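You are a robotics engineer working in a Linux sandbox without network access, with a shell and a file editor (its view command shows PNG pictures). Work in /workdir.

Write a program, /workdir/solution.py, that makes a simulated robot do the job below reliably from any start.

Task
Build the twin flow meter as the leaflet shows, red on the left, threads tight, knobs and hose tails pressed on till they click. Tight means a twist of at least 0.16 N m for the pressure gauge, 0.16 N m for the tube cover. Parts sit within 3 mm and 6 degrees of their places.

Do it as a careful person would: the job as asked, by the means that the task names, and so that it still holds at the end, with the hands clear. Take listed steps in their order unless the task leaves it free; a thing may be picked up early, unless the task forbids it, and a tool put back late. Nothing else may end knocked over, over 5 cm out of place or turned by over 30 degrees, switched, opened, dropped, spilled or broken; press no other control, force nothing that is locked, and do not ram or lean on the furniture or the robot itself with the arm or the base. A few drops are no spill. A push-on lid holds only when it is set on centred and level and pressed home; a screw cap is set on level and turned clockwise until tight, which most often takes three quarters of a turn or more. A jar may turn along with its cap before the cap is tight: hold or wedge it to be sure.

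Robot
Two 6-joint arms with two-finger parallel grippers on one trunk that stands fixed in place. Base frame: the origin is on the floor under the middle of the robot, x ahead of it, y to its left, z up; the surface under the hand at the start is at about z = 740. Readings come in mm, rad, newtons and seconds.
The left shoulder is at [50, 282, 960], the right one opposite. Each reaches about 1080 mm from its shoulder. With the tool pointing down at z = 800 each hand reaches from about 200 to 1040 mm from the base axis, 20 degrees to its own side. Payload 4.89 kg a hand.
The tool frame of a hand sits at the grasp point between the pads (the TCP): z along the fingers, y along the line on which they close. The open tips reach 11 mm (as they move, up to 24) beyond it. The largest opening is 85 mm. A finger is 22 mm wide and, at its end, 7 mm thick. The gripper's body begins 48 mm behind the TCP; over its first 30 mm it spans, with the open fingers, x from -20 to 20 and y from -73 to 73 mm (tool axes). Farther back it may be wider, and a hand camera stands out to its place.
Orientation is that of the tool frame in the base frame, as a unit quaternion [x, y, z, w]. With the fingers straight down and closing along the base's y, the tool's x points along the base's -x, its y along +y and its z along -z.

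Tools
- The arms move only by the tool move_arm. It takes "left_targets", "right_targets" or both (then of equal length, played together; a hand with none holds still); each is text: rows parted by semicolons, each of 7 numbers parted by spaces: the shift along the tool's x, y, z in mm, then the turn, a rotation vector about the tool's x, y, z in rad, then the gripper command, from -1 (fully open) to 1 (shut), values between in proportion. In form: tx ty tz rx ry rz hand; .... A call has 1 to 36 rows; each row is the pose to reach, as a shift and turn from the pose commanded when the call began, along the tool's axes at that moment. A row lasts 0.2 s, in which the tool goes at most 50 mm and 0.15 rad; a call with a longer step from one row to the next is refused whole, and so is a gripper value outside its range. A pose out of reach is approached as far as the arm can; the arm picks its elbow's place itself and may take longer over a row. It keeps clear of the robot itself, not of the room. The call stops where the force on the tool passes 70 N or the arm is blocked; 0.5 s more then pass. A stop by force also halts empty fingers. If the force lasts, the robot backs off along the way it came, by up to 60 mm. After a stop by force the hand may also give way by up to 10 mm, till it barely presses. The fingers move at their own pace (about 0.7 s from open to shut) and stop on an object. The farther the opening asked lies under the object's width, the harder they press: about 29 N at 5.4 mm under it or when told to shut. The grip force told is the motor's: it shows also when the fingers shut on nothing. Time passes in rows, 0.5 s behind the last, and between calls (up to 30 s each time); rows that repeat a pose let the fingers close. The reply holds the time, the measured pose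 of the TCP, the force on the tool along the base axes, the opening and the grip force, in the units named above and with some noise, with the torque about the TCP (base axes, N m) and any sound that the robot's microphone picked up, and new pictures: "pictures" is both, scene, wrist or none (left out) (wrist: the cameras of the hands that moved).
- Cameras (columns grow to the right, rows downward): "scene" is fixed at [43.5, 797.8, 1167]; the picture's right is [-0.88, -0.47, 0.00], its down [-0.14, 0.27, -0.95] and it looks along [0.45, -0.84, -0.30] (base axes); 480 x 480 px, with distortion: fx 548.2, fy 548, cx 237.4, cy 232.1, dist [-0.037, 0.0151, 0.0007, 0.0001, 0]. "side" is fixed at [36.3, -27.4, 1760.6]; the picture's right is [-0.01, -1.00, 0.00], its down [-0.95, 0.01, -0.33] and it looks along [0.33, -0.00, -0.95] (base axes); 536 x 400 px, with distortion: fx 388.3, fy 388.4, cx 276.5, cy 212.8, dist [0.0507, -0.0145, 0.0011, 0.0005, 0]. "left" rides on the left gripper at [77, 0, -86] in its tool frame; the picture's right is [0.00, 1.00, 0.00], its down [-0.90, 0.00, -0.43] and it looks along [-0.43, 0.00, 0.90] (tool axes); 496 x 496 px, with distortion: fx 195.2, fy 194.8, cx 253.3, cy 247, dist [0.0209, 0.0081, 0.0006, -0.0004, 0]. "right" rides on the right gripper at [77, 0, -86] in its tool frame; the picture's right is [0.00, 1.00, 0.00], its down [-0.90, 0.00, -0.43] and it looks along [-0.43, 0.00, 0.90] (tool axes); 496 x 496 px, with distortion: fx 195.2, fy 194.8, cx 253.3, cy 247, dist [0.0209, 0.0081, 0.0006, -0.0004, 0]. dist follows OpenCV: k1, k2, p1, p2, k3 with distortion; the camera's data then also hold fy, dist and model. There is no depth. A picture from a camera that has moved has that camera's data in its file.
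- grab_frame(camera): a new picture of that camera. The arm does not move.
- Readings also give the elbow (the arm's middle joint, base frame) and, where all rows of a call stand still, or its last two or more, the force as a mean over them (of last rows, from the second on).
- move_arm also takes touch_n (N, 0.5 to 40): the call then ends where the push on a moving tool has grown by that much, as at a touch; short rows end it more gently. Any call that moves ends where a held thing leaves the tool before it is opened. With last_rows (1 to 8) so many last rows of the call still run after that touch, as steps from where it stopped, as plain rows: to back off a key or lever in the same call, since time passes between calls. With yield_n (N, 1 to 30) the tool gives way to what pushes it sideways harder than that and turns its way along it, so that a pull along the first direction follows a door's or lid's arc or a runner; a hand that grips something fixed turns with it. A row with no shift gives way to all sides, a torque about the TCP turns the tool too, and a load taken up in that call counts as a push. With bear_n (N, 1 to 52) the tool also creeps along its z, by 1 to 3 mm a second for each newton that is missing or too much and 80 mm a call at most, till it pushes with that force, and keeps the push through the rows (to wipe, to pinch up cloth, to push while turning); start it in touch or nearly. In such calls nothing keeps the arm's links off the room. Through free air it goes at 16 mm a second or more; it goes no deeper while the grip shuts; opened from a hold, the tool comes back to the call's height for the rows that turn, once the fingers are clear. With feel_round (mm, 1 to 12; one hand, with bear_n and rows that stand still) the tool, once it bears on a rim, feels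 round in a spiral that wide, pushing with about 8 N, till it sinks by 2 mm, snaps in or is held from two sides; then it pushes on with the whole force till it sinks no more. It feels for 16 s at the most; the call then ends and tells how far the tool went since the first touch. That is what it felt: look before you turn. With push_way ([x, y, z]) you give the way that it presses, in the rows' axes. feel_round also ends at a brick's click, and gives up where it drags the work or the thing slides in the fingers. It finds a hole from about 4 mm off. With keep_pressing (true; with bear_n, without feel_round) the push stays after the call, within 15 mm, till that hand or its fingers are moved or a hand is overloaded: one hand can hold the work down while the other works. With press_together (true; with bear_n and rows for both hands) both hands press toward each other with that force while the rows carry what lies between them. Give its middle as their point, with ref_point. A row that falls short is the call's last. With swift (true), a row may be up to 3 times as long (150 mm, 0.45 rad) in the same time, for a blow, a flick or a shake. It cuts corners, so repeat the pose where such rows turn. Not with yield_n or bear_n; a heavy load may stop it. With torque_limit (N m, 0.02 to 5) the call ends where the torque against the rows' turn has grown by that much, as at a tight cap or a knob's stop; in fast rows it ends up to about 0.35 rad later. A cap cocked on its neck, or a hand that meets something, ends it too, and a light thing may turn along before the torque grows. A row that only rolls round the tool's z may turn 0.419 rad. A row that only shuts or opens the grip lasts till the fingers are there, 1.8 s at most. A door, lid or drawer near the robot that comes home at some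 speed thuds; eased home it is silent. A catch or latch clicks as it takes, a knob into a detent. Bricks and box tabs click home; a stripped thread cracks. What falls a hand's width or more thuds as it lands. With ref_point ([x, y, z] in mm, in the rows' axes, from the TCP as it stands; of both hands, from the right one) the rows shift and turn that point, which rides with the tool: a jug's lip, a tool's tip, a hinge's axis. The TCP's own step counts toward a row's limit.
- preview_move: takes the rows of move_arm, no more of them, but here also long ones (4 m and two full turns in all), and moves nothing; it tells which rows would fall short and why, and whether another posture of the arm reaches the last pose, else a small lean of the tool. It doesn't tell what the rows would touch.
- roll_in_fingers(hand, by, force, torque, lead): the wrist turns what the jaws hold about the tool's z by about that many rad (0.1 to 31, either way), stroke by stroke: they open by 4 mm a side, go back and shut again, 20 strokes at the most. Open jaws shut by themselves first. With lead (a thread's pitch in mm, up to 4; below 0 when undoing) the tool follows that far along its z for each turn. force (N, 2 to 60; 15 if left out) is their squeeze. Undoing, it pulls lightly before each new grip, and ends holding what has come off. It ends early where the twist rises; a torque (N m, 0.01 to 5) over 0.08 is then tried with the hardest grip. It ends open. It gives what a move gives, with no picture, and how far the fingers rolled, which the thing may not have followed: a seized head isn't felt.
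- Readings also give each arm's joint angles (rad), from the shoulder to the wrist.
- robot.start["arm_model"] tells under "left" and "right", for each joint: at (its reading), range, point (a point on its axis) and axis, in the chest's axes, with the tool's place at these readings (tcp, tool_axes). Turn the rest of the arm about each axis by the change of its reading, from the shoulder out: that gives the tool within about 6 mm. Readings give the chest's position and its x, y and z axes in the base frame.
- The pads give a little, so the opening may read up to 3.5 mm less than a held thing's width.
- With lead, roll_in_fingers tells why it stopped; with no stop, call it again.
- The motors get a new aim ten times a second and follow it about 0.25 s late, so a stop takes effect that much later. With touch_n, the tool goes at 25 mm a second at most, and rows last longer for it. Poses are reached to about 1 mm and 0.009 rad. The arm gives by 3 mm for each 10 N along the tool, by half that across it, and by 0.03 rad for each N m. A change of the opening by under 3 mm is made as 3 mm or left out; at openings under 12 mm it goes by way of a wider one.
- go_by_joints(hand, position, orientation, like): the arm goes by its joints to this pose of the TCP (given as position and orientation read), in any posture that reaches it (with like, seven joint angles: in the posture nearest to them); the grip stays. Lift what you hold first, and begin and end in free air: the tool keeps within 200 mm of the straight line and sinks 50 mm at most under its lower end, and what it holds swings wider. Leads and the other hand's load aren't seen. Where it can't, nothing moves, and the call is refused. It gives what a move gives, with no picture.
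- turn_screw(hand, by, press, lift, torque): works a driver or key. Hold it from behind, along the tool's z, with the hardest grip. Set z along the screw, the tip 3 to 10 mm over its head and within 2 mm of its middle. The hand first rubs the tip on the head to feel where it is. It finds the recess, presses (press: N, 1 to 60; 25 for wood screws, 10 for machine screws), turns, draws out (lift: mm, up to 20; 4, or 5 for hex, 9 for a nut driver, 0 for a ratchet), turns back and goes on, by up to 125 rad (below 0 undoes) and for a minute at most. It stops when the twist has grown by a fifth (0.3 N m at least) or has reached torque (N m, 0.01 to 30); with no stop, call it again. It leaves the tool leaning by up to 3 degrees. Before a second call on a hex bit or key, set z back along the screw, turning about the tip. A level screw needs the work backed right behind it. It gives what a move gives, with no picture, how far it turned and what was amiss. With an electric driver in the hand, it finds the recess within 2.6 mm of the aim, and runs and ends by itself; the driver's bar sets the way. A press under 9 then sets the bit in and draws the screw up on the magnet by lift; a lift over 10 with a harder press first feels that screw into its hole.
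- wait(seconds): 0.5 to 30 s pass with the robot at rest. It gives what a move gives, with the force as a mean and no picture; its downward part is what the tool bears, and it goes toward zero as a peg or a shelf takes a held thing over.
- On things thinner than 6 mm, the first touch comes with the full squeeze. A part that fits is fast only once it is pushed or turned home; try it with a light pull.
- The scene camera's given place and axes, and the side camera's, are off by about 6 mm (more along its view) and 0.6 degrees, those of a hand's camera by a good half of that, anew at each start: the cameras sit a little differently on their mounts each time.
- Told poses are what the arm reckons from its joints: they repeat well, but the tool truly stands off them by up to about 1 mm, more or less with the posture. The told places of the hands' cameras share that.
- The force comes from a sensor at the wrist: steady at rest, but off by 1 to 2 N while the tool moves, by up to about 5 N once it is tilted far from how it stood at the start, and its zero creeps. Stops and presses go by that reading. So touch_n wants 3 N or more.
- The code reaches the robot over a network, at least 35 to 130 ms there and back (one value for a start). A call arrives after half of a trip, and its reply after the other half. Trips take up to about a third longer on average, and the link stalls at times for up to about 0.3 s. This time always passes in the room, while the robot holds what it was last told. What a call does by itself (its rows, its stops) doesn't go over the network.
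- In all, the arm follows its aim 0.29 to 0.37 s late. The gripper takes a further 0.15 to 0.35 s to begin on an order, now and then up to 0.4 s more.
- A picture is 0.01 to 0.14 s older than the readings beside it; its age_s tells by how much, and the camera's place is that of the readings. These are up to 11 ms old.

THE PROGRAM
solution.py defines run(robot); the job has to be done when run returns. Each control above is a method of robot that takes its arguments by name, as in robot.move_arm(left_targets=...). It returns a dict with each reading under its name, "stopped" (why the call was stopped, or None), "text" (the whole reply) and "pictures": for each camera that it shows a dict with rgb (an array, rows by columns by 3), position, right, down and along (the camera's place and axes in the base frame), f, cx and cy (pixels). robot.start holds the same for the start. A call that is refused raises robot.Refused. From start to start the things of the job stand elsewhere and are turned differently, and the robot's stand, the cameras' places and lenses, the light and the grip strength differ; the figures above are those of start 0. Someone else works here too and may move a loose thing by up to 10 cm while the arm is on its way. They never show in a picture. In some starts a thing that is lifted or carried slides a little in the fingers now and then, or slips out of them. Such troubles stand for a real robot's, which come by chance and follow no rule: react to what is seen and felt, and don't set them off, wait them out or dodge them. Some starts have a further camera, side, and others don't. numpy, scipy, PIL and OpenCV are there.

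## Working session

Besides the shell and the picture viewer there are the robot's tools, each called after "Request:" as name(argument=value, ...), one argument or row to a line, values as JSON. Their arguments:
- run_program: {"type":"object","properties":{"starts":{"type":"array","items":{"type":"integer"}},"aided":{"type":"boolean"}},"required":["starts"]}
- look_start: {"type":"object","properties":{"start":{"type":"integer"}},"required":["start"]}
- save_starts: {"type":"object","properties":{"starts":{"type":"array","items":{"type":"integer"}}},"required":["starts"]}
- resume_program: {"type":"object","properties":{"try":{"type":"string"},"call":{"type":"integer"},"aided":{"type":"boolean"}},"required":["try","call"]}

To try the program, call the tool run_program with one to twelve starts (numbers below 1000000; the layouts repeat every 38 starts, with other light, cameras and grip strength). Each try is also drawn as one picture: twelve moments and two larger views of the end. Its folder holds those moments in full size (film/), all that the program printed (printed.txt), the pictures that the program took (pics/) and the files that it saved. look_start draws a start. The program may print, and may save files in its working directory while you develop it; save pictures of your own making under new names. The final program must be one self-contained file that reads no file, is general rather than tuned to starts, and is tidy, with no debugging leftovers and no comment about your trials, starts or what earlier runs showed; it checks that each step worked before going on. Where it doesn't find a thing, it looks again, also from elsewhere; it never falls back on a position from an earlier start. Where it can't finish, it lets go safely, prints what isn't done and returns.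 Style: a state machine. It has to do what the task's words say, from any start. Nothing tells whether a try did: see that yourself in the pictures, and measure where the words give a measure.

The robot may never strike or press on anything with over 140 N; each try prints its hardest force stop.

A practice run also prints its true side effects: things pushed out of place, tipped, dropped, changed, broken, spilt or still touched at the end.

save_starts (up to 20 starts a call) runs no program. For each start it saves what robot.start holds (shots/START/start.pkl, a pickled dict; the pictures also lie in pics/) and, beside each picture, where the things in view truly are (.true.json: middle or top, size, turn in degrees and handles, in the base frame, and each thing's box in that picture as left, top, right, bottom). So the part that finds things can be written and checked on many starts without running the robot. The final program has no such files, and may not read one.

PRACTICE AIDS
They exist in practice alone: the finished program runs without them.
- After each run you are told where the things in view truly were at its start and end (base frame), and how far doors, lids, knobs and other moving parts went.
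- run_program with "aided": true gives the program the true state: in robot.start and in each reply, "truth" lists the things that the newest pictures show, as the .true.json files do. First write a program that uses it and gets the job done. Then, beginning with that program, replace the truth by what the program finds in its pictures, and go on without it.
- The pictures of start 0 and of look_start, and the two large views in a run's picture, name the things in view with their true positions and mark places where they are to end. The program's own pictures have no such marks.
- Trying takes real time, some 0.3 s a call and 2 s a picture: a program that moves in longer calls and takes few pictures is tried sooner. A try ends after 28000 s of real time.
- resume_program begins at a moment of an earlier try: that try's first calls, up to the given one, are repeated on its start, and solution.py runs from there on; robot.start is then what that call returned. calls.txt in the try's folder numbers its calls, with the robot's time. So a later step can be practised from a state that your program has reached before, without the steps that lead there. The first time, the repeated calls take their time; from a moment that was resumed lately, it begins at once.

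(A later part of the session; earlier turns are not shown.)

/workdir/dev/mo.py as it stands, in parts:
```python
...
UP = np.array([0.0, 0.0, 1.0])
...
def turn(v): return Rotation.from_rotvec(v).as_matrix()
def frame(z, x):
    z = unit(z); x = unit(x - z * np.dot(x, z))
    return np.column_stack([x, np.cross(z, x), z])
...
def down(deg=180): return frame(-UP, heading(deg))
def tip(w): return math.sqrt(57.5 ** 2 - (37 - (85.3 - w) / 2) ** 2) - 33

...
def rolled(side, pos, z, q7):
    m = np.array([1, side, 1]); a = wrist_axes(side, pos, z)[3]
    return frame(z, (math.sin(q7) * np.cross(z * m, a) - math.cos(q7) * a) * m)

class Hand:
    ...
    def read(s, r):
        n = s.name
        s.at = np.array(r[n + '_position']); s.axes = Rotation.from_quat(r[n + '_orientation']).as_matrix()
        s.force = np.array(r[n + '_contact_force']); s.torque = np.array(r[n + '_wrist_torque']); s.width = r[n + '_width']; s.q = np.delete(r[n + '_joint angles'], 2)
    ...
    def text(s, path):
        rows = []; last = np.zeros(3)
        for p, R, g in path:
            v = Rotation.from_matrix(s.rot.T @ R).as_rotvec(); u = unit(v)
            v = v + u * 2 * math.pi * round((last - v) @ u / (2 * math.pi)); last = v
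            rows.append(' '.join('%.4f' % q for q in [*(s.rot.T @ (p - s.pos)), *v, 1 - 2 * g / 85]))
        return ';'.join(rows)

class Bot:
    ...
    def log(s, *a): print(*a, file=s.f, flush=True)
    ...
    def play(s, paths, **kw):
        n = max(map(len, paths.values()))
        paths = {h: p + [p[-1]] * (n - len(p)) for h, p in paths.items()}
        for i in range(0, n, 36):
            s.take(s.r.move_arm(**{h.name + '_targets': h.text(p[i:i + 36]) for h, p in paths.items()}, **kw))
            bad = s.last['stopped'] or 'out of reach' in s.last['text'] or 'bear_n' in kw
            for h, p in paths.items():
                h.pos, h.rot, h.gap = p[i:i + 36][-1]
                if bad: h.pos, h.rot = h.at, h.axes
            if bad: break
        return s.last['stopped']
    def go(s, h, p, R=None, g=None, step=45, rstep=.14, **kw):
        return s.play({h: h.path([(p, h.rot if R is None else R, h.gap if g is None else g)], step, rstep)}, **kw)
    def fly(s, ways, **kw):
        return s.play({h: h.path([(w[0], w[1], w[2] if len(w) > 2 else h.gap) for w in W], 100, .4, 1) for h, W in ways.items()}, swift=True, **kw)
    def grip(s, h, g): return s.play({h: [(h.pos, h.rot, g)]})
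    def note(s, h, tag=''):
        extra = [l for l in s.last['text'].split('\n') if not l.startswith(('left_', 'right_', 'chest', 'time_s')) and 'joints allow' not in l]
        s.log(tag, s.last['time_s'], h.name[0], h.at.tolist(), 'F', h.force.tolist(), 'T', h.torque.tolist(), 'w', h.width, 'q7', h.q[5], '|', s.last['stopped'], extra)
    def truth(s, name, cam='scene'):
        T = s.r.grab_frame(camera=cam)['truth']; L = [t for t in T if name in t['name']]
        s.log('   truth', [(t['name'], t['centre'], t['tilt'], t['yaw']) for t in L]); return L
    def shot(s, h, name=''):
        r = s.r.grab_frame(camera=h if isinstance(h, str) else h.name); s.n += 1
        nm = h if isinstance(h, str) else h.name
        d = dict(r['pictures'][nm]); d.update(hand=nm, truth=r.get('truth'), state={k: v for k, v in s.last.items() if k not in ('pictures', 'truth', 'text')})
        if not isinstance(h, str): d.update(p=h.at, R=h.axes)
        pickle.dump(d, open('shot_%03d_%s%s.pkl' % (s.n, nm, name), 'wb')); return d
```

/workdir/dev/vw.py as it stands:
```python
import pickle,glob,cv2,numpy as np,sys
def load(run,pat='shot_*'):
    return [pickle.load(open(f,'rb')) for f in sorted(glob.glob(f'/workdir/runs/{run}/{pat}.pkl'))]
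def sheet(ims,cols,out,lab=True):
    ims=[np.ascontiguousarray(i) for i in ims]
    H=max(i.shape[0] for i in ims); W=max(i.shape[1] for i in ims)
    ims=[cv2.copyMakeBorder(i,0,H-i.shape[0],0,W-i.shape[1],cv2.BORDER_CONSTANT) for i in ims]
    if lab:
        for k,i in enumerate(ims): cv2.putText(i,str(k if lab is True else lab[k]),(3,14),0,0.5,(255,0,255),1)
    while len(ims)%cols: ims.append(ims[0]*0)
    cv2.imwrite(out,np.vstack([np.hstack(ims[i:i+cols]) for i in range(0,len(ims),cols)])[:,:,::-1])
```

```bash
cd /workdir && cat runs/008_start7/log.txt | cut -c1-330; ls runs/008_start83 2>/dev/null
```

```text
shut 6.1 r [265.2, 216.6, 923.8] F [0.4, 0.1, -0.3] T [-0.01, 0.06, 0.0] w 0.0 q7 1.049 | None []
over 9.6 r [291.2, -45.4, 841.5] F [0.3, -0.1, -0.3] T [0.02, 0.04, -0.01] w 0.0 q7 0.705 | None []
 dn 10.5 r [291.6, -45.5, 839.3] F [0.4, -0.2, 0.0] T [0.04, 0.05, 0.0] w 0.0 q7 0.705 | None []
 dn 11.4 r [291.3, -45.4, 838.1] F [-0.1, -0.5, 0.0] T [0.08, -0.03, 0.0] w 0.0 q7 0.705 | None []
 dn 12.3 r [291.1, -45.6, 837.0] F [-0.3, -0.1, 0.0] T [0.02, -0.04, 0.01] w 0.0 q7 0.705 | None []
 dn 13.2 r [291.4, -45.9, 835.1] F [-0.4, 0.3, 0.1] T [-0.04, -0.04, 0.01] w 0.0 q7 0.705 | None []
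 dn 14.1 r [291.3, -45.7, 834.0] F [0.1, 0.1, 0.1] T [0.0, 0.02, 0.0] w 0.0 q7 0.705 | None []
 dn 15.0 r [291.1, -45.5, 832.3] F [0.2, 0.0, -0.1] T [0.01, 0.03, 0.0] w 0.0 q7 0.705 | None []
 dn 15.9 r [291.4, -45.5, 831.2] F [0.2, 0.5, 0.1] T [-0.07, 0.03, -0.01] w 0.0 q7 0.705 | None []
 dn 16.8 r [291.4, -45.5, 831.1] F [-0.6, -0.6, 5.1] T [-0.06, 0.06, 0.0] w 0.0 q7 0.705 | None []
 dn 17.7 r [291.4, -45.5, 831.1] F [-1.5, -1.3, 8.3] T [-0.08, 0.05, -0.01] w 0.0 q7 0.705 | None []
 dn 18.6 r [291.4, -45.5, 831.0] F [-2.1, -2.6, 13.9] T [-0.08, 0.12, 0.0] w 0.0 q7 0.705 | None []
 dn 19.5 r [291.4, -45.5, 831.0] F [-2.8, -3.0, 16.6] T [-0.11, 0.12, -0.01] w 0.0 q7 0.705 | None []
 dn 20.4 r [291.4, -45.5, 831.0] F [-4.0, -4.1, 22.2] T [-0.13, 0.11, 0.0] w 0.0 q7 0.705 | None []
 dn 21.3 r [291.4, -45.5, 831.0] F [-4.4, -5.1, 25.3] T [-0.08, 0.14, -0.01] w 0.0 q7 0.705 | None []
 dn 22.2 r [291.4, -45.5, 831.0] F [-5.4, -5.6, 30.3] T [-0.17, 0.16, -0.01] w 0.0 q7 0.705 | None []
 dn 23.1 r [291.4, -45.5, 831.0] F [-6.2, -6.2, 33.3] T [-0.17, 0.13, -0.01] w 0.0 q7 0.705 | None []
 dn 24.0 r [291.4, -45.5, 831.0] F [-7.0, -7.2, 38.9] T [-0.19, 0.18, 0.0] w 0.0 q7 0.705 | None []
   truth [('red valve knob', [219.0, -139.0, 749.0], 0, 23.0), ('green valve knob', [253.0, 235.0, 759.0], 0, -98.0)]
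   truth [('red valve knob', [219.0, -139.0, 749.0], 0, 23.0), ('green valve knob', [253.0, 235.0, 759.0], 0, -98.0)]
shut 31.7 r [379.6, 142.5, 804.1] F [0.0, -0.2, 0.1] T [0.05, -0.01, -0.01] w 7.2 q7 0.845 | None []
over 35.5 r [291.6, 87.5, 852.2] F [-0.3, 0.3, 0.5] T [0.1, 0.09, 0.0] w 7.2 q7 0.899 | None []
 dn 36.4 r [291.7, 87.6, 849.8] F [-0.1, 0.0, -0.2] T [0.05, 0.01, -0.01] w 7.2 q7 0.899 | None []
 dn 37.3 r [291.7, 87.6, 847.7] F [-0.2, -0.4, -0.6] T [0.06, -0.04, 0.0] w 7.2 q7 0.899 | None []
 dn 38.2 r [291.7, 87.4, 845.6] F [-0.1, -0.4, -0.3] T [0.06, -0.01, 0.01] w 7.2 q7 0.899 | None []
 dn 39.1 r [291.5, 87.5, 843.6] F [0.2, 0.0, -0.3] T [0.06, 0.05, 0.01] w 7.2 q7 0.899 | None []
 dn 40.0 r [291.7, 88.0, 841.5] F [0.1, 0.2, -0.3] T [0.04, 0.02, 0.0] w 7.2 q7 0.899 | None []
 dn 40.9 r [291.8, 88.1, 841.1] F [0.0, -0.6, 4.0] T [0.01, 0.06, 0.0] w 7.2 q7 0.899 | None []
 dn 41.8 r [291.8, 88.2, 841.1] F [-0.9, -1.3, 7.4] T [-0.02, 0.04, 0.01] w 7.2 q7 0.899 | None []
 dn 42.6 r [291.9, 88.2, 841.0] F [-0.5, -0.6, 11.7] T [0.01, 0.05, 0.0] w 7.2 q7 0.899 | None []
 dn 43.5 r [292.0, 88.2, 841.0] F [-1.0, -1.5, 16.4] T [0.0, 0.08, 0.01] w 7.2 q7 0.899 | None []
 dn 44.4 r [292.2, 88.5, 839.7] F [-1.4, -2.2, 18.5] T [-0.04, 0.04, -0.01] w 7.2 q7 0.899 | None []
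 dn 45.3 r [292.7, 88.6, 837.9] F [-1.9, -2.4, 18.9] T [-0.04, 0.0, 0.01] w 7.2 q7 0.899 | None []
 dn 46.2 r [292.2, 88.2, 836.4] F [-4.1, -3.7, 20.5] T [-0.12, 0.05, 0.01] w 7.2 q7 0.899 | None ['heard: snap']
 dn 47.1 r [292.2, 88.2, 836.4] F [-3.4, -4.3, 25.8] T [-0.09, 0.07, -0.01] w 7.2 q7 0.899 | None []
 dn 48.0 r [292.2, 88.2, 836.3] F [-4.0, -5.6, 31.3] T [-0.11, 0.1, 0.0] w 7.2 q7 0.899 | None []
 dn 48.9 r [292.2, 88.2, 836.3] F [-4.7, -6.4, 35.8] T [-0.16, 0.14, 0.03] w 7.2 q7 0.899 | None []
 dn 49.8 r [292.2, 88.2, 836.3] F [-5.3, -7.7, 40.6] T [-0.16, 0.15, 0.04] w 7.2 q7 0.899 | None []
   truth [('hose tail', [292.0, 88.0, 811.0], 0, -90.0), ('hose tail', [353.0, -153.0, 758.0], 90, 159.0)]
   truth [('hose tail', [292.0, 88.0, 811.0], 0, -90.0), ('hose tail', [353.0, -153.0, 758.0], 90, 159.0)]
shut 57.9 r [218.2, -139.7, 773.7] F [0.0, -0.3, -0.1] T [0.07, -0.01, 0.0] w 26.9 q7 0.627 | None []
over 61.9 r [294.5, 44.8, 840.6] F [0.3, -0.1, -0.4] T [0.02, 0.03, 0.0] w 26.9 q7 0.841 | None []
 dn 62.8 r [294.5, 44.8, 840.6] F [-0.2, -0.6, 2.6] T [0.0, 0.02, 0.01] w 26.9 q7 0.841 | None []
 dn 63.8 r [294.5, 44.8, 840.6] F [-1.2, -1.6, 7.5] T [-0.05, 0.02, 0.01] w 26.9 q7 0.841 | None []
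 dn 64.7 r [294.5, 44.8, 840.6] F [-1.6, -2.4, 10.4] T [-0.04, 0.06, 0.01] w 26.9 q7 0.841 | None []
 dn 65.5 r [294.6, 44.9, 840.5] F [-2.3, -3.4, 15.4] T [-0.09, 0.07, 0.01] w 26.9 q7 0.841 | None []
   truth [('red valve knob', [295.0, 45.0, 816.0], 1, 24.0), ('green valve knob', [253.0, 235.0, 759.0], 0, -98.0)]
feel 71.4 r [291.1, 45.2, 827.4] F [-0.4, -0.5, 1.4] T [0.11, -0.1, -0.02] w 26.9 q7 0.853 | stopped in row 2 (right hand): it sank and bears again, or is held from two sides; the commanded pose is now the measured one ['the right tool went since the first touch: [-3.6, 0.2, -13.2]', 'heard: snap', 'stopped in row 2 (right hand)
   truth [('red valve knob', [292.0, 45.0, 803.0], 0, 24.0), ('green valve knob', [253.0, 235.0, 759.0], 0, -98.0)]
   truth [('red valve knob', [292.0, 45.0, 803.0], 0, 23.0), ('green valve knob', [253.0, 235.0, 759.0], 0, -98.0)]
log.txt
pics
printed.txt
shot_001_left.pkl
shot_002_right.pkl
shot_003_left.pkl
solution.py
```

```bash
cd /workdir && cat runs/008_start45/log.txt | cut -c1-220 | sed 's/| None \[\]//'
```

```text
shut 6.7 l [444.7, 0.4, 798.9] F [0.3, -0.1, -0.1] T [-0.01, 0.02, 0.02] w 50.0 q7 0.588 
over 10.3 l [340.3, 0.2, 863.0] F [0.2, 0.3, -0.9] T [-0.05, 0.03, 0.03] w 50.0 q7 0.714 
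 dn 11.3 l [340.0, 0.1, 861.3] F [0.3, 0.3, -0.8] T [-0.05, 0.04, 0.02] w 50.0 q7 0.716 
 dn 12.2 l [340.1, -0.0, 858.4] F [0.7, 0.3, -1.2] T [-0.06, 0.09, 0.02] w 50.0 q7 0.716 
 dn 13.1 l [340.0, -0.0, 857.1] F [0.5, -0.1, -0.6] T [-0.01, 0.05, 0.0] w 50.0 q7 0.716 
 dn 14.0 l [340.0, 0.1, 854.8] F [0.0, -0.2, -0.1] T [0.01, -0.04, 0.0] w 50.0 q7 0.714 
 dn 14.9 l [340.0, 0.1, 854.8] F [-1.0, 1.0, 6.2] T [-0.02, 0.03, 0.02] w 50.0 q7 0.714 
   truth [('pressure gauge', [340.0, 0.0, 831.0], 0, -90.0)]
regrip 20.9 l [340.1, 0.3, 853.5] F [0.2, 0.2, 0.0] T [-0.03, 0.0, 0.01] w 49.3 q7 2.901 
turn0 24.4 l [339.8, 0.2, 852.2] F [0.4, 0.1, 3.4] T [-0.01, 0.03, 0.04] w 49.3 q7 -2.843 
   truth [('pressure gauge', [340.0, 0.0, 830.0], 0, -59.0)]
regrip 31.6 l [340.3, -0.0, 852.2] F [0.5, -0.3, 0.7] T [0.0, 0.04, 0.0] w 49.6 q7 2.902 
turn1 35.1 l [340.6, 0.0, 851.0] F [0.3, -0.1, 3.5] T [0.0, 0.06, 0.04] w 49.6 q7 -2.843 
   truth [('pressure gauge', [340.0, 0.0, 829.0], 0, -28.0)]
regrip 42.3 l [340.2, 0.4, 850.7] F [0.6, 0.3, 0.0] T [-0.07, 0.07, 0.0] w 50.0 q7 2.899 
turn2 43.4 l [340.2, 0.3, 850.5] F [1.4, -0.2, 0.5] T [0.11, 0.36, 0.01] w 50.0 q7 2.079 
turn2 44.5 l [340.3, 0.2, 850.3] F [0.9, -0.2, -0.2] T [-0.05, 0.08, 0.03] w 50.0 q7 1.264 
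turn2 45.6 l [340.2, 0.2, 850.2] F [0.9, -0.3, -0.5] T [-0.02, 0.08, 0.05] w 50.0 q7 0.44 
turn2 46.7 l [340.1, 0.1, 850.0] F [-0.1, -0.1, -0.7] T [-0.05, -0.03, 0.02] w 50.0 q7 -0.375 
turn2 47.8 l [340.1, 0.2, 849.8] F [0.4, -0.1, -0.3] T [-0.14, -0.16, 0.03] w 50.0 q7 -1.199 
turn2 48.9 l [340.0, 0.1, 849.5] F [-0.1, 0.2, 0.1] T [0.02, 0.03, 0.03] w 50.0 q7 -2.023 
turn2 50.0 l [340.0, 0.2, 849.4] F [1.0, 0.6, 0.0] T [-0.09, 0.11, 0.03] w 50.0 q7 -2.843 
   truth [('pressure gauge', [340.0, 0.0, 827.0], 0, 3.0)]
regrip 57.4 l [340.0, 0.5, 848.8] F [0.3, -0.3, -0.2] T [0.0, 0.0, 0.01] w 49.3 q7 2.896 
turn3 58.5 l [340.3, 0.6, 848.7] F [1.1, 0.1, -0.5] T [-0.03, 0.05, 0.05] w 49.3 q7 2.077 
turn3 59.8 l [340.5, 0.4, 848.5] F [0.7, 0.1, 0.3] T [-0.03, 0.01, -0.29] w 49.3 q7 1.3 | stopped in row 2 (left hand): the torque grew by the amount asked; the commanded pose is now the measured one ['stopped in row 2 (
   truth [('pressure gauge', [340.0, 0.0, 827.0], 0, -88.0)]
fine 60.9 l [340.5, 0.4, 848.5] F [0.3, -0.3, 0.2] T [0.0, 0.03, 0.3] w 49.3 q7 1.295 
fine 61.8 l [340.5, 0.4, 848.5] F [0.0, -0.5, -0.4] T [-0.01, 0.03, 0.81] w 49.3 q7 1.278 
shut 68.9 l [446.6, 111.1, 836.3] F [0.5, 0.1, 0.4] T [-0.05, 0.06, 0.0] w 18.0 q7 0.41 
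over 72.6 l [344.7, 65.9, 887.9] F [0.4, -0.2, 0.4] T [0.0, 0.04, 0.0] w 18.0 q7 0.609 
 dn 73.5 l [345.0, 66.1, 885.3] F [0.6, -0.4, 0.5] T [0.03, 0.08, -0.01] w 18.0 q7 0.609 
 dn 74.4 l [344.9, 66.0, 884.2] F [0.1, 0.0, 3.3] T [0.05, 0.09, 0.0] w 18.0 q7 0.609 
 dn 75.3 l [344.9, 65.9, 884.2] F [-0.4, 0.7, 8.8] T [0.06, 0.14, 0.0] w 18.0 q7 0.611 
   truth [('flow tube', [346.0, 66.0, 840.0], 1, -90.0), ('flow tube', [448.0, -110.0, 792.0], 0, -90.0)]
   truth [('flow tube', [305.0, 60.0, 795.0], 90, 63.0), ('flow tube', [448.0, -110.0, 792.0], 0, -90.0)]
shut 86.2 l [437.7, 176.5, 851.0] F [0.6, -0.1, 0.1] T [-0.01, 0.04, 0.01] w 36.7 q7 0.286 
over 92.9 l [345.4, 66.0, 902.5] F [0.8, 0.5, 0.6] T [-0.02, 0.09, 0.03] w 36.0 q7 0.611 
 dn 93.8 l [345.5, 65.9, 901.2] F [1.4, 1.3, 2.7] T [0.0, 0.09, 0.02] w 36.0 q7 0.609 
 dn 94.7 l [345.6, 66.5, 898.4] F [1.6, 2.3, 2.4] T [0.08, -0.05, 0.01] w 36.0 q7 0.611 
 dn 95.6 l [345.2, 66.3, 898.4] F [3.3, 2.7, 5.6] T [0.17, -0.04, 0.01] w 36.0 q7 0.613 
 dn 96.5 l [345.6, 66.2, 898.3] F [2.7, 1.6, 10.6] T [0.23, 0.12, 0.01] w 36.0 q7 0.611 
   truth [('tube cover', [348.0, 66.0, 850.0], 0, -100.0), ('tube cover', [440.0, -175.0, 801.0], 0, -90.0)]
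regrip 102.1 l [345.3, 65.7, 894.0] F [0.9, -0.5, 0.0] T [0.05, 0.12, 0.02] w 0.0 q7 2.916 
turn0 105.6 l [345.1, 65.7, 892.7] F [0.4, -0.2, -0.1] T [0.03, 0.05, 0.0] w 0.0 q7 -2.829 
   truth [('tube cover', [422.0, 59.0, 769.0], 91, -89.0), ('tube cover', [440.0, -175.0, 801.0], 0, -90.0)]
regrip 112.8 l [345.4, 65.8, 892.8] F [0.2, 0.3, 0.0] T [-0.06, 0.02, 0.01] w 0.0 q7 2.913 
turn1 116.4 l [345.0, 66.0, 891.2] F [0.5, 0.2, -0.1] T [-0.04, 0.08, 0.02] w 0.0 q7 -2.824 
   truth [('tube cover', [422.0, 59.0, 769.0], 91, -89.0), ('tube cover', [440.0, -175.0, 801.0], 0, -90.0)]
regrip 123.5 l [345.4, 66.1, 891.0] F [0.6, -0.4, -0.3] T [0.02, 0.07, -0.01] w 0.0 q7 2.915 
turn2 124.6 l [345.4, 66.1, 891.1] F [0.0, -0.4, 0.0] T [0.04, -0.02, 0.0] w 0.0 q7 2.093 
turn2 125.7 l [345.3, 66.1, 891.1] F [0.4, 0.3, 0.4] T [-0.07, 0.06, 0.01] w 0.0 q7 1.272 
turn2 126.8 l [345.2, 66.2, 891.1] F [0.5, 0.4, -0.1] T [-0.1, 0.07, -0.01] w 0.0 q7 0.454 
turn2 127.9 l [345.1, 66.3, 890.6] F [0.4, 0.3, -0.4] T [-0.06, 0.04, 0.02] w 0.0 q7 -0.368 
turn2 129.0 l [345.2, 66.3, 890.7] F [0.5, -0.2, -0.1] T [0.02, 0.07, 0.01] w 0.0 q7 -1.189 
turn2 130.1 l [345.2, 66.2, 890.1] F [0.0, -0.2, -0.1] T [0.0, 0.0, 0.01] w 0.0 q7 -2.009 
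turn2 131.2 l [345.2, 66.1, 890.3] F [0.9, 0.0, 0.5] T [-0.01, 0.1, 0.0] w 0.0 q7 -2.829 
   truth [('tube cover', [422.0, 59.0, 769.0], 91, -89.0), ('tube cover', [440.0, -175.0, 801.0], 0, -90.0)]
regrip 138.5 l [345.1, 66.4, 890.2] F [0.2, 0.4, -0.6] T [-0.09, 0.0, 0.0] w 0.0 q7 2.913 
turn3 139.6 l [345.1, 66.2, 889.4] F [0.7, 0.9, -0.5] T [-0.14, 0.05, 0.03] w 0.0 q7 2.093 
turn3 140.7 l [344.5, 66.1, 889.9] F [1.2, 0.1, -0.1] T [-0.04, 0.16, 0.01] w 0.0 q7 1.271 
turn3 141.8 l [344.8, 66.1, 889.1] F [1.1, -0.4, -0.3] T [0.04, 0.12, 0.01] w 0.0 q7 0.452 
turn3 143.0 l [344.7, 66.2, 889.1] F [0.6, -0.1, 0.1] T [-0.01, 0.06, 0.01] w 0.0 q7 -0.365 
turn3 144.1 l [344.7, 66.2, 889.1] F [0.7, -0.1, 0.5] T [-0.01, 0.09, 0.0] w 0.0 q7 -1.19 
turn3 145.2 l [344.8, 66.0, 889.1] F [0.4, -0.3, 0.0] T [0.02, 0.04, 0.02] w 0.0 q7 -2.005 
turn3 146.2 l [344.9, 65.9, 888.3] F [0.2, 0.6, 0.0] T [-0.09, 0.03, 0.0] w 0.0 q7 -2.827 
   truth [('tube cover', [422.0, 59.0, 769.0], 91, -89.0), ('tube cover', [440.0, -175.0, 801.0], 0, -90.0)]
regrip 153.8 l [344.9, 66.0, 888.7] F [0.3, 0.0, -0.2] T [-0.02, 0.04, 0.01] w 0.0 q7 2.915 
turn4 154.9 l [344.9, 65.9, 888.5] F [1.1, -0.4, -0.2] T [0.04, 0.13, 0.0] w 0.0 q7 2.093 
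turn4 156.0 l [344.8, 66.1, 887.6] F [0.4, 0.5, -0.4] T [-0.09, 0.07, 0.02] w 0.0 q7 1.278 
turn4 157.1 l [344.9, 66.1, 887.6] F [1.2, 0.0, 0.1] T [-0.01, 0.14, 0.01] w 0.0 q7 0.449 
turn4 158.2 l [344.9, 66.1, 887.7] F [0.8, 0.0, -0.2] T [-0.02, 0.09, 0.02] w 0.0 q7 -0.367 
turn4 159.3 l [344.9, 66.1, 887.7] F [0.8, 0.1, -0.2] T [-0.03, 0.11, 0.0] w 0.0 q7 -1.189 
turn4 160.5 l [344.8, 66.1, 887.1] F [0.5, -0.2, -0.3] T [0.0, 0.05, 0.0] w 0.0 q7 -2.012 
turn4 161.6 l [344.8, 66.0, 887.1] F [1.0, -0.3, -0.1] T [0.02, 0.12, 0.01] w 0.0 q7 -2.824 
   truth [('tube cover', [422.0, 59.0, 769.0], 91, -89.0), ('tube cover', [440.0, -175.0, 801.0], 0, -90.0)]
fine 162.7 l [344.8, 66.0, 887.2] F [1.0, 0.2, 0.0] T [-0.05, 0.13, 0.01] w 0.0 q7 -2.852 
fine 163.6 l [344.8, 66.0, 887.2] F [0.5, 0.2, 0.0] T [-0.04, 0.05, 0.0] w 0.0 q7 -2.882 
fine 164.5 l [344.8, 66.0, 887.2] F [0.8, 0.2, 0.1] T [-0.04, 0.1, -0.01] w 0.0 q7 -2.911 
fine 165.4 l [344.8, 66.0, 887.2] F [0.4, 0.0, 0.4] T [-0.02, 0.07, 0.0] w 0.0 q7 -2.941 
fine 166.3 l [344.8, 66.0, 887.2] F [0.4, 0.3, 0.9] T [-0.08, 0.06, 0.01] w 0.0 q7 -2.969 
fine 167.2 l [344.9, 66.0, 887.1] F [0.5, 0.5, 0.3] T [-0.1, 0.08, 0.0] w 0.0 q7 -3.002 
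   truth [('tube cover', [422.0, 59.0, 769.0], 91, -89.0), ('tube cover', [440.0, -175.0, 801.0], 0, -90.0)]
```

```bash
cd /workdir && cat runs/008_start83/log.txt | cut -c1-400; cat runs/008_start83/printed.txt | tail -5; cd dev && python3 -c "
from vw import *
S=load('008_start83')
sheet([s['rgb'] for s in S],3,'/tmp/a.png')
"
```

```text
shut 9.3 r [247.3, 11.3, 787.5] F [0.7, -0.2, 0.4] T [0.02, 0.1, 0.01] w 10.3 q7 0.871 | None []
 14.8 l [475.8, 281.6, 966.7] F [1.6, 0.9, 3.2] T [0.37, 0.33, -0.26] w 85.2 q7 2.733 | None ['left hand out of reach, approached as far as the arm can: row 1 (row 1: joint 4 at its end (1 is at the shoulder); short by 58.0 mm and 0.279 rad)']
 14.8 r [469.0, -8.5, 1005.9] F [0.2, 0.0, 1.0] T [0.0, 0.03, -0.01] w 10.3 q7 -1.801 | None ['left hand out of reach, approached as far as the arm can: row 1 (row 1: joint 4 at its end (1 is at the shoulder); short by 58.0 mm and 0.279 rad)']
```

View /tmp/a.png

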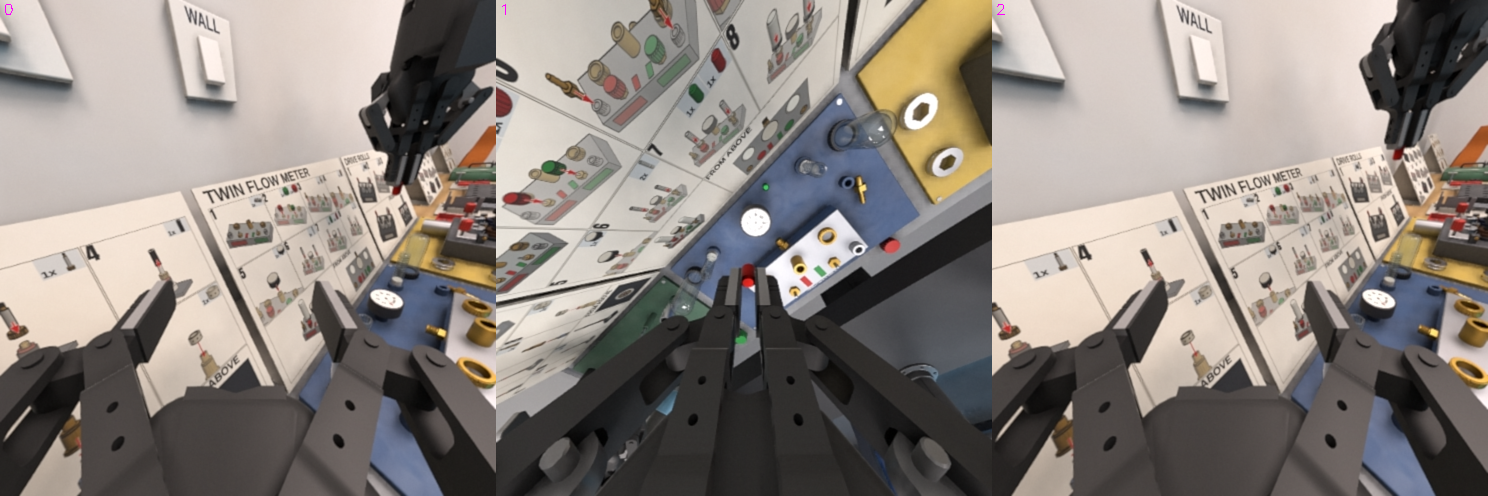

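```bash
cd /workdir
python3 - <<'E'
s=open('/workdir/dev/mo.py').read()
s=s.replace("""                if bad: h.pos, h.rot = h.at, h.axes
""","""                if bad: h.pos, h.rot = h.at, h.axes
                elif kw.get('swift'): h.pos, h.rot = (h.pos + h.at) / 2, turn(Rotation.from_matrix(h.axes @ h.rot.T).as_rotvec() / 2) @ h.rot
                if 'out of reach' in s.last['text']: s.note(h, 'SHORT')
""")
open('/workdir/dev/mo.py','w').write(s)
E
cat > solution.py <<'E'
import sys,os,time
sys.path.insert(0,'/workdir/dev')
from mo import *
def run(robot):
    b=Bot(robot); L,R=b.L,b.R; S=int(os.getcwd().split('start')[-1]); O=np.array([320,0,786.]); D=down(180); s=math.sqrt(.5)
    park={L:([560,380,1070],D),R:([560,-380,1070],D)}
    def use(h):
        o=L if h is R else R; b.fly({o:[park[o]]})
    def pick(h,c,ztip,w,wo,Rm=D,z=920):
        b.fly({h:[([c[0],c[1],z],Rm,wo),([c[0],c[1],ztip+tip(w)+30],Rm,wo)]}); b.go(h,[c[0],c[1],ztip+tip(w)]); b.grip(h,0); b.note(h,'shut'); b.go(h,[c[0],c[1],z])
    def press(h,xy,z0,z1,dz,fmax=38,z=920,Rm=D):
        b.fly({h:[([*xy,z],Rm)]}); b.go(h,[*xy,z0]); b.note(h,'over')
        b.go(h,[*xy,z1],step=5,touch_n=fmax); b.note(h,'touch')
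    def leave(h,w,z=920):
        b.grip(h,w); b.go(h,[*h.pos[:2],z])
    if S==7:
        b.fly({R:[([400,0,950],D,30)]})
        for P in ([620,246,1074],[560,380,1070],[420,330,1150],[400,450,1100],[200,800,1050],[0,850,1050]):
            b.fly({L:[(P,rolled(1,np.array(P),-UP,0))]}); b.log('park',P,L.q)
            for z in (775,900):
              for x in (215,260,310):
                path=[(np.array([x,y,z]),down(yaw),30) for y in range(160,400,20) for yaw in (180,)]
                r=robot.preview_move(right_targets=R.text(path))
                path=[(np.array([x,y,z]),down(yaw),30) for y in range(160,400,20) for yaw in (270,)]
                r2=robot.preview_move(right_targets=R.text(path))
                b.log('  ',z,x,r.get('right hand would fall short','')[:16],'|',r2.get('right hand would fall short','')[:16])
        b.fly({L:[([560,380,1070],D)]})
        zl,zr=np.array([0,-s,-s]),np.array([0,s,-s]); C=np.array([420,0,900.])
        RL,RR=frame(zl,np.array([-1.,0,0])),frame(zr,-zl)
        b.fly({R:[(C-zr*20,RR,10)],L:[(C-zl*100,RL,18)]}); b.note(L); b.note(R)
        b.shot(L); b.shot(R); b.shot('scene')
        b.go(L,C-zl*50); b.shot(L); b.shot(R); b.go(L,C-zl*30,step=3,touch_n=4); b.note(L,'touch'); b.log((C-L.at)@zl,L.force,R.force); b.shot(L); b.shot(R); b.shot('scene')
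        b.go(L,C-zl*100)
    if S==45:
        use(L); h=L
        def screw(name,w,n):
            for k in range(n):
                b.grip(h,w+8); b.fly({h:[(h.pos,rolled(1,h.pos,-UP,2.9))]}); b.grip(h,0); b.note(h,'regrip')
                st=b.go(h,h.pos-[0,0,1.3],rolled(1,h.pos,-UP,-2.9),rstep=.415 if k<2 else .2,torque_limit=0.15); b.note(h,'turn%d'%k)
                b.truth(name)
                if st: break
            b.go(h,h.pos); b.note(h,'rest')
            for j in range(16):
                st=b.go(h,h.pos,h.rot@turn([0,0,.01 if j<8 else .04])); b.note(h,'fine')
        pick(h,[445,0],778,50,70); press(h,O[:2]+[20,0],816+24+21+2,840,2,5); b.truth('gauge'); screw('gauge',50,5); b.truth('gauge'); b.grip(h,70); h.pos,h.rot=h.at,h.axes; leave(h,70,940)
        pick(h,[448,110],812,18,35,z=940); press(h,O[:2]+[24+2,66],798+62+24.5+3,860,2,4,z=940); b.truth('flow tube')
        b.play({h:[(h.pos,h.rot,0)]*2},bear_n=8,feel_round=4); b.note(h,'feel')
        leave(h,35,960); b.truth('flow tube')
        b.fly({h:[(O+[24+60,66,135],D,85)]}); b.shot(h); b.go(h,O+[84,66,200])
        pick(h,[440,175],828,36,55,z=985); b.fly({h:[(O+[24+2,66,200],D)]}); b.go(h,O+[26,66,130],step=10); press(h,O[:2]+[26,66],798+78+23+6,880,2,5,z=916); b.truth('cover')
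        b.play({h:[(h.pos,h.rot,0)]*2},bear_n=8,feel_round=4); b.note(h,'feel'); b.truth('cover')
        screw('cover',37,5); leave(h,60,980); b.truth('cover')
    if S==121:
        h=R; zl,zr=np.array([0,-s,-s]),np.array([0,s,-s]); TL=np.array([420,60,900.]); RL=frame(zl,-zr); RR=frame(zr,zl); C=TL+[0,-43,66]
        back=(TL-zl*60+[0,200,0],RL)
        b.fly({L:[back]})
        for c,ztip,w,wo,zc in (([247,11],763,10,28,759),([344,146],763,11,28,759),([380,143],788,7,25,775),([219,-139],752,27,45,749),([445,0],784,50,70,775),([448,-110],822,18,35,792),([440,-175],835,36,55,801)):
            pick(h,c,ztip,w,wo,z=960); dz=ztip+tip(w)-zc
            b.fly({h:[(C-zr*dz,RR)]}); b.fly({L:[(TL,RL)]}); b.note(L); b.note(h); b.shot(L); b.shot(h)
            b.go(h,h.pos-zr*45); b.shot(L)
            b.fly({L:[back]})
            b.fly({h:[([*c,960],D)]}); b.go(h,[*c,ztip+tip(w)+25]); b.go(h,[*c,ztip+tip(w)],touch_n=5,step=5); leave(h,wo,960)
E
```

```text
(no output)
```

Request:
run_program(
  starts=[7,45,121],
  aided=true,
)

```text
start 7: the program ran to its end; ended at 23 s after 92 calls; force stops 0; side effects: none; picture: runs/009_start7/film.png
truly, at the start (base frame, mm): sintered filter middle [344.0, 146.0, 759.0], turned 41.0 degrees; flow tube middle [448.0, 110.0, 792.0], turned -90.0 degrees; red float middle [247.0, 11.0, 759.0], turned -143.0 degrees; flow tube middle [448.0, -110.0, 792.0], turned -90.0 degrees; green float middle [468.0, -47.0, 759.0], turned -94.0 degrees; pressure gauge middle [445.0, 0.0, 775.0], turned -90.0 degrees; tube cover middle [440.0, 175.0, 801.0], turned -90.0 degrees; red valve knob middle [219.0, -139.0, 749.0], turned 23.0 degrees; hose tail middle [380.0, 143.0, 775.0], turned -90.0 degrees;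 tube cover middle [440.0, -175.0, 801.0], turned -90.0 degrees; green valve knob middle [253.0, 235.0, 759.0], turned -98.0 degrees; hose tail middle [353.0, -153.0, 758.0], turned 159.0 degrees; light wall switch middle [686.0, 120.0, 1148.0], turned to 8.0 degrees (shut -8.0, open 8.0); room light switch middle [686.0, 320.0, 1148.0], turned to 8.0 degrees (shut -8.0, open 8.0); push-on nozzle middle [430.0, 260.0, 780.0], turned -90.0 degrees; flow meter leaflet middle [592.0, 0.0, 873.0], turned -90.0 degrees
truly, at the end (base frame, mm): sintered filter middle [344.0, 146.0, 759.0], turned 41.0 degrees; flow tube middle [448.0, 110.0, 792.0], turned -90.0 degrees; red float middle [247.0, 11.0, 759.0], turned -143.0 degrees; flow tube middle [448.0, -110.0, 792.0], turned -90.0 degrees; green float middle [468.0, -47.0, 759.0], turned -94.0 degrees; pressure gauge middle [445.0, 0.0, 775.0], turned -90.0 degrees; tube cover middle [440.0, 175.0, 801.0], turned -90.0 degrees; red valve knob middle [219.0, -139.0, 749.0], turned 23.0 degrees; hose tail middle [380.0, 143.0, 775.0], turned -90.0 degrees; tube cover middle [440.0, -175.0, 801.0], turned -90.0 degrees; green valve knob middle [253.0, 235.0, 759.0], turned -98.0 degrees; hose tail middle [353.0, -153.0, 758.0], turned 159.0 degrees; flow meter block middle [330.0, 0.0, 783.0], turned -90.0 degrees; flow meter leaflet middle [592.0, 0.0, 873.0], turned -90.0 degrees; push-on nozzle middle [430.0, 260.0, 780.0], turned -90.0 degrees; new drive roll middle [390.0, -261.0, 757.0], turned -56.0 degrees
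truly, parts that move: light wall switch turns from -8 (shut) to 8 (open) degrees: 8 at the start, 8 to 8 on the way, 8 at the end; room light switch turns from -8 (shut) to 8 (open) degrees: 8 at the start, 8 to 8 on the way, 8 at the end

start 45: the program ran to its end; ended at 187 s after 117 calls; force stops 0; side effects: none; picture: runs/009_start45/film.png
truly, at the start (base frame, mm): sintered filter middle [344.0, 146.0, 759.0], turned 41.0 degrees; flow tube middle [448.0, 110.0, 792.0], turned -90.0 degrees; red float middle [247.0, 11.0, 759.0], turned -143.0 degrees; flow tube middle [448.0, -110.0, 792.0], turned -90.0 degrees; green float middle [468.0, -47.0, 759.0], turned -94.0 degrees; pressure gauge middle [445.0, 0.0, 775.0], turned -90.0 degrees; tube cover middle [440.0, 175.0, 801.0], turned -90.0 degrees; red valve knob middle [219.0, -139.0, 749.0], turned 23.0 degrees; hose tail middle [380.0, 143.0, 775.0], turned -90.0 degrees; tube cover middle [440.0, -175.0, 801.0], turned -90.0 degrees; green valve knob middle [253.0, 235.0, 759.0], turned -98.0 degrees; hose tail middle [353.0, -153.0, 758.0], turned 159.0 degrees; light wall switch middle [686.0, 120.0, 1148.0], turned to 8.0 degrees (shut -8.0, open 8.0); room light switch middle [686.0, 320.0, 1148.0], turned to 8.0 degrees (shut -8.0, open 8.0); retaining knob middle [323.0, -373.0, 836.0], turned -90.0 degrees; wire drive leaflet middle [592.0, -435.0, 873.0], turned -90.0 degrees
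truly, at the end (base frame, mm): sintered filter middle [344.0, 146.0, 759.0], turned 41.0 degrees; flow tube middle [344.0, 67.0, 828.0], turned -78.0 degrees; red float middle [247.0, 11.0, 759.0], turned -143.0 degrees; flow tube middle [448.0, -110.0, 792.0], turned -90.0 degrees; green float middle [468.0, -47.0, 759.0], turned -94.0 degrees; pressure gauge middle [340.0, 0.0, 827.0], turned -89.0 degrees; tube cover middle [344.0, 66.0, 838.0], turned -90.0 degrees; red valve knob middle [219.0, -139.0, 749.0], turned 23.0 degrees; hose tail middle [380.0, 143.0, 775.0], turned -90.0 degrees; tube cover middle [440.0, -175.0, 801.0], turned -90.0 degrees; green valve knob middle [253.0, 235.0, 759.0], turned -98.0 degrees; hose tail middle [353.0, -153.0, 758.0], turned 159.0 degrees; flow meter block middle [330.0, 0.0, 783.0], turned -90.0 degrees; wire drive leaflet middle [592.0, -435.0, 873.0], turned -90.0 degrees; push-on nozzle middle [430.0, 260.0, 780.0], turned -90.0 degrees; flow meter leaflet middle [592.0, 0.0, 873.0], turned -90.0 degrees
truly, parts that move: light wall switch turns from -8 (shut) to 8 (open) degrees: 8 at the start, 8 to 8 on the way, 8 at the end; room light switch turns from -8 (shut) to 8 (open) degrees: 8 at the start, 8 to 8 on the way, 8 at the end

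start 121: the program ran to its end; ended at 151 s after 113 calls; force stops 0; side effects: none; picture: runs/009_start121/film.png
truly, at the start (base frame, mm): sintered filter middle [344.0, 146.0, 759.0], turned 41.0 degrees; flow tube middle [448.0, 110.0, 792.0], turned -90.0 degrees; red float middle [247.0, 11.0, 759.0], turned -143.0 degrees; flow tube middle [448.0, -110.0, 792.0], turned -90.0 degrees; green float middle [468.0, -47.0, 759.0], turned -94.0 degrees; pressure gauge middle [445.0, 0.0, 775.0], turned -90.0 degrees; tube cover middle [440.0, 175.0, 801.0], turned -90.0 degrees; red valve knob middle [219.0, -139.0, 749.0], turned 23.0 degrees; hose tail middle [380.0, 143.0, 775.0], turned -90.0 degrees; tube cover middle [440.0, -175.0, 801.0], turned -90.0 degrees; green valve knob middle [253.0, 235.0, 759.0], turned -98.0 degrees; hose tail middle [353.0, -153.0, 758.0], turned 159.0 degrees; light wall switch middle [686.0, 120.0, 1148.0], turned to 8.0 degrees (shut -8.0, open 8.0); flow meter leaflet middle [592.0, 0.0, 873.0], turned -90.0 degrees; torch leaflet middle [592.0, 435.0, 873.0], turned -90.0 degrees; new drive roll middle [390.0, -261.0, 757.0], turned -56.0 degrees
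truly, at the end (base frame, mm): sintered filter middle [344.0, 146.0, 759.0], turned 41.0 degrees; flow tube middle [448.0, 110.0, 792.0], turned -90.0 degrees; red float middle [261.0, -60.0, 755.0], turned 110.0 degrees; flow tube middle [447.0, -110.0, 792.0], turned -90.0 degrees; green float middle [468.0, -47.0, 759.0], turned -94.0 degrees; pressure gauge middle [445.0, 0.0, 775.0], turned -90.0 degrees; tube cover middle [440.0, 175.0, 801.0], turned -90.0 degrees; red valve knob middle [218.0, -139.0, 749.0], turned 23.0 degrees; hose tail middle [380.0, 143.0, 775.0], turned -90.0 degrees; tube cover middle [440.0, -175.0, 801.0], turned -90.0 degrees; green valve knob middle [253.0, 235.0, 759.0], turned -98.0 degrees; hose tail middle [353.0, -153.0, 758.0], turned 159.0 degrees; wire liner middle [440.0, 330.0, 794.0], turned -90.0 degrees; push-on nozzle middle [430.0, 260.0, 780.0], turned -90.0 degrees; heavy contact tip middle [365.0, 310.0, 769.0], turned -90.0 degrees; gas diffuser middle [325.0, 257.0, 756.0], turned -90.0 degrees
truly, parts that move: light wall switch turns from -8 (shut) to 8 (open) degrees: 8 at the start, 8 to 8 on the way, 8 at the end
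```

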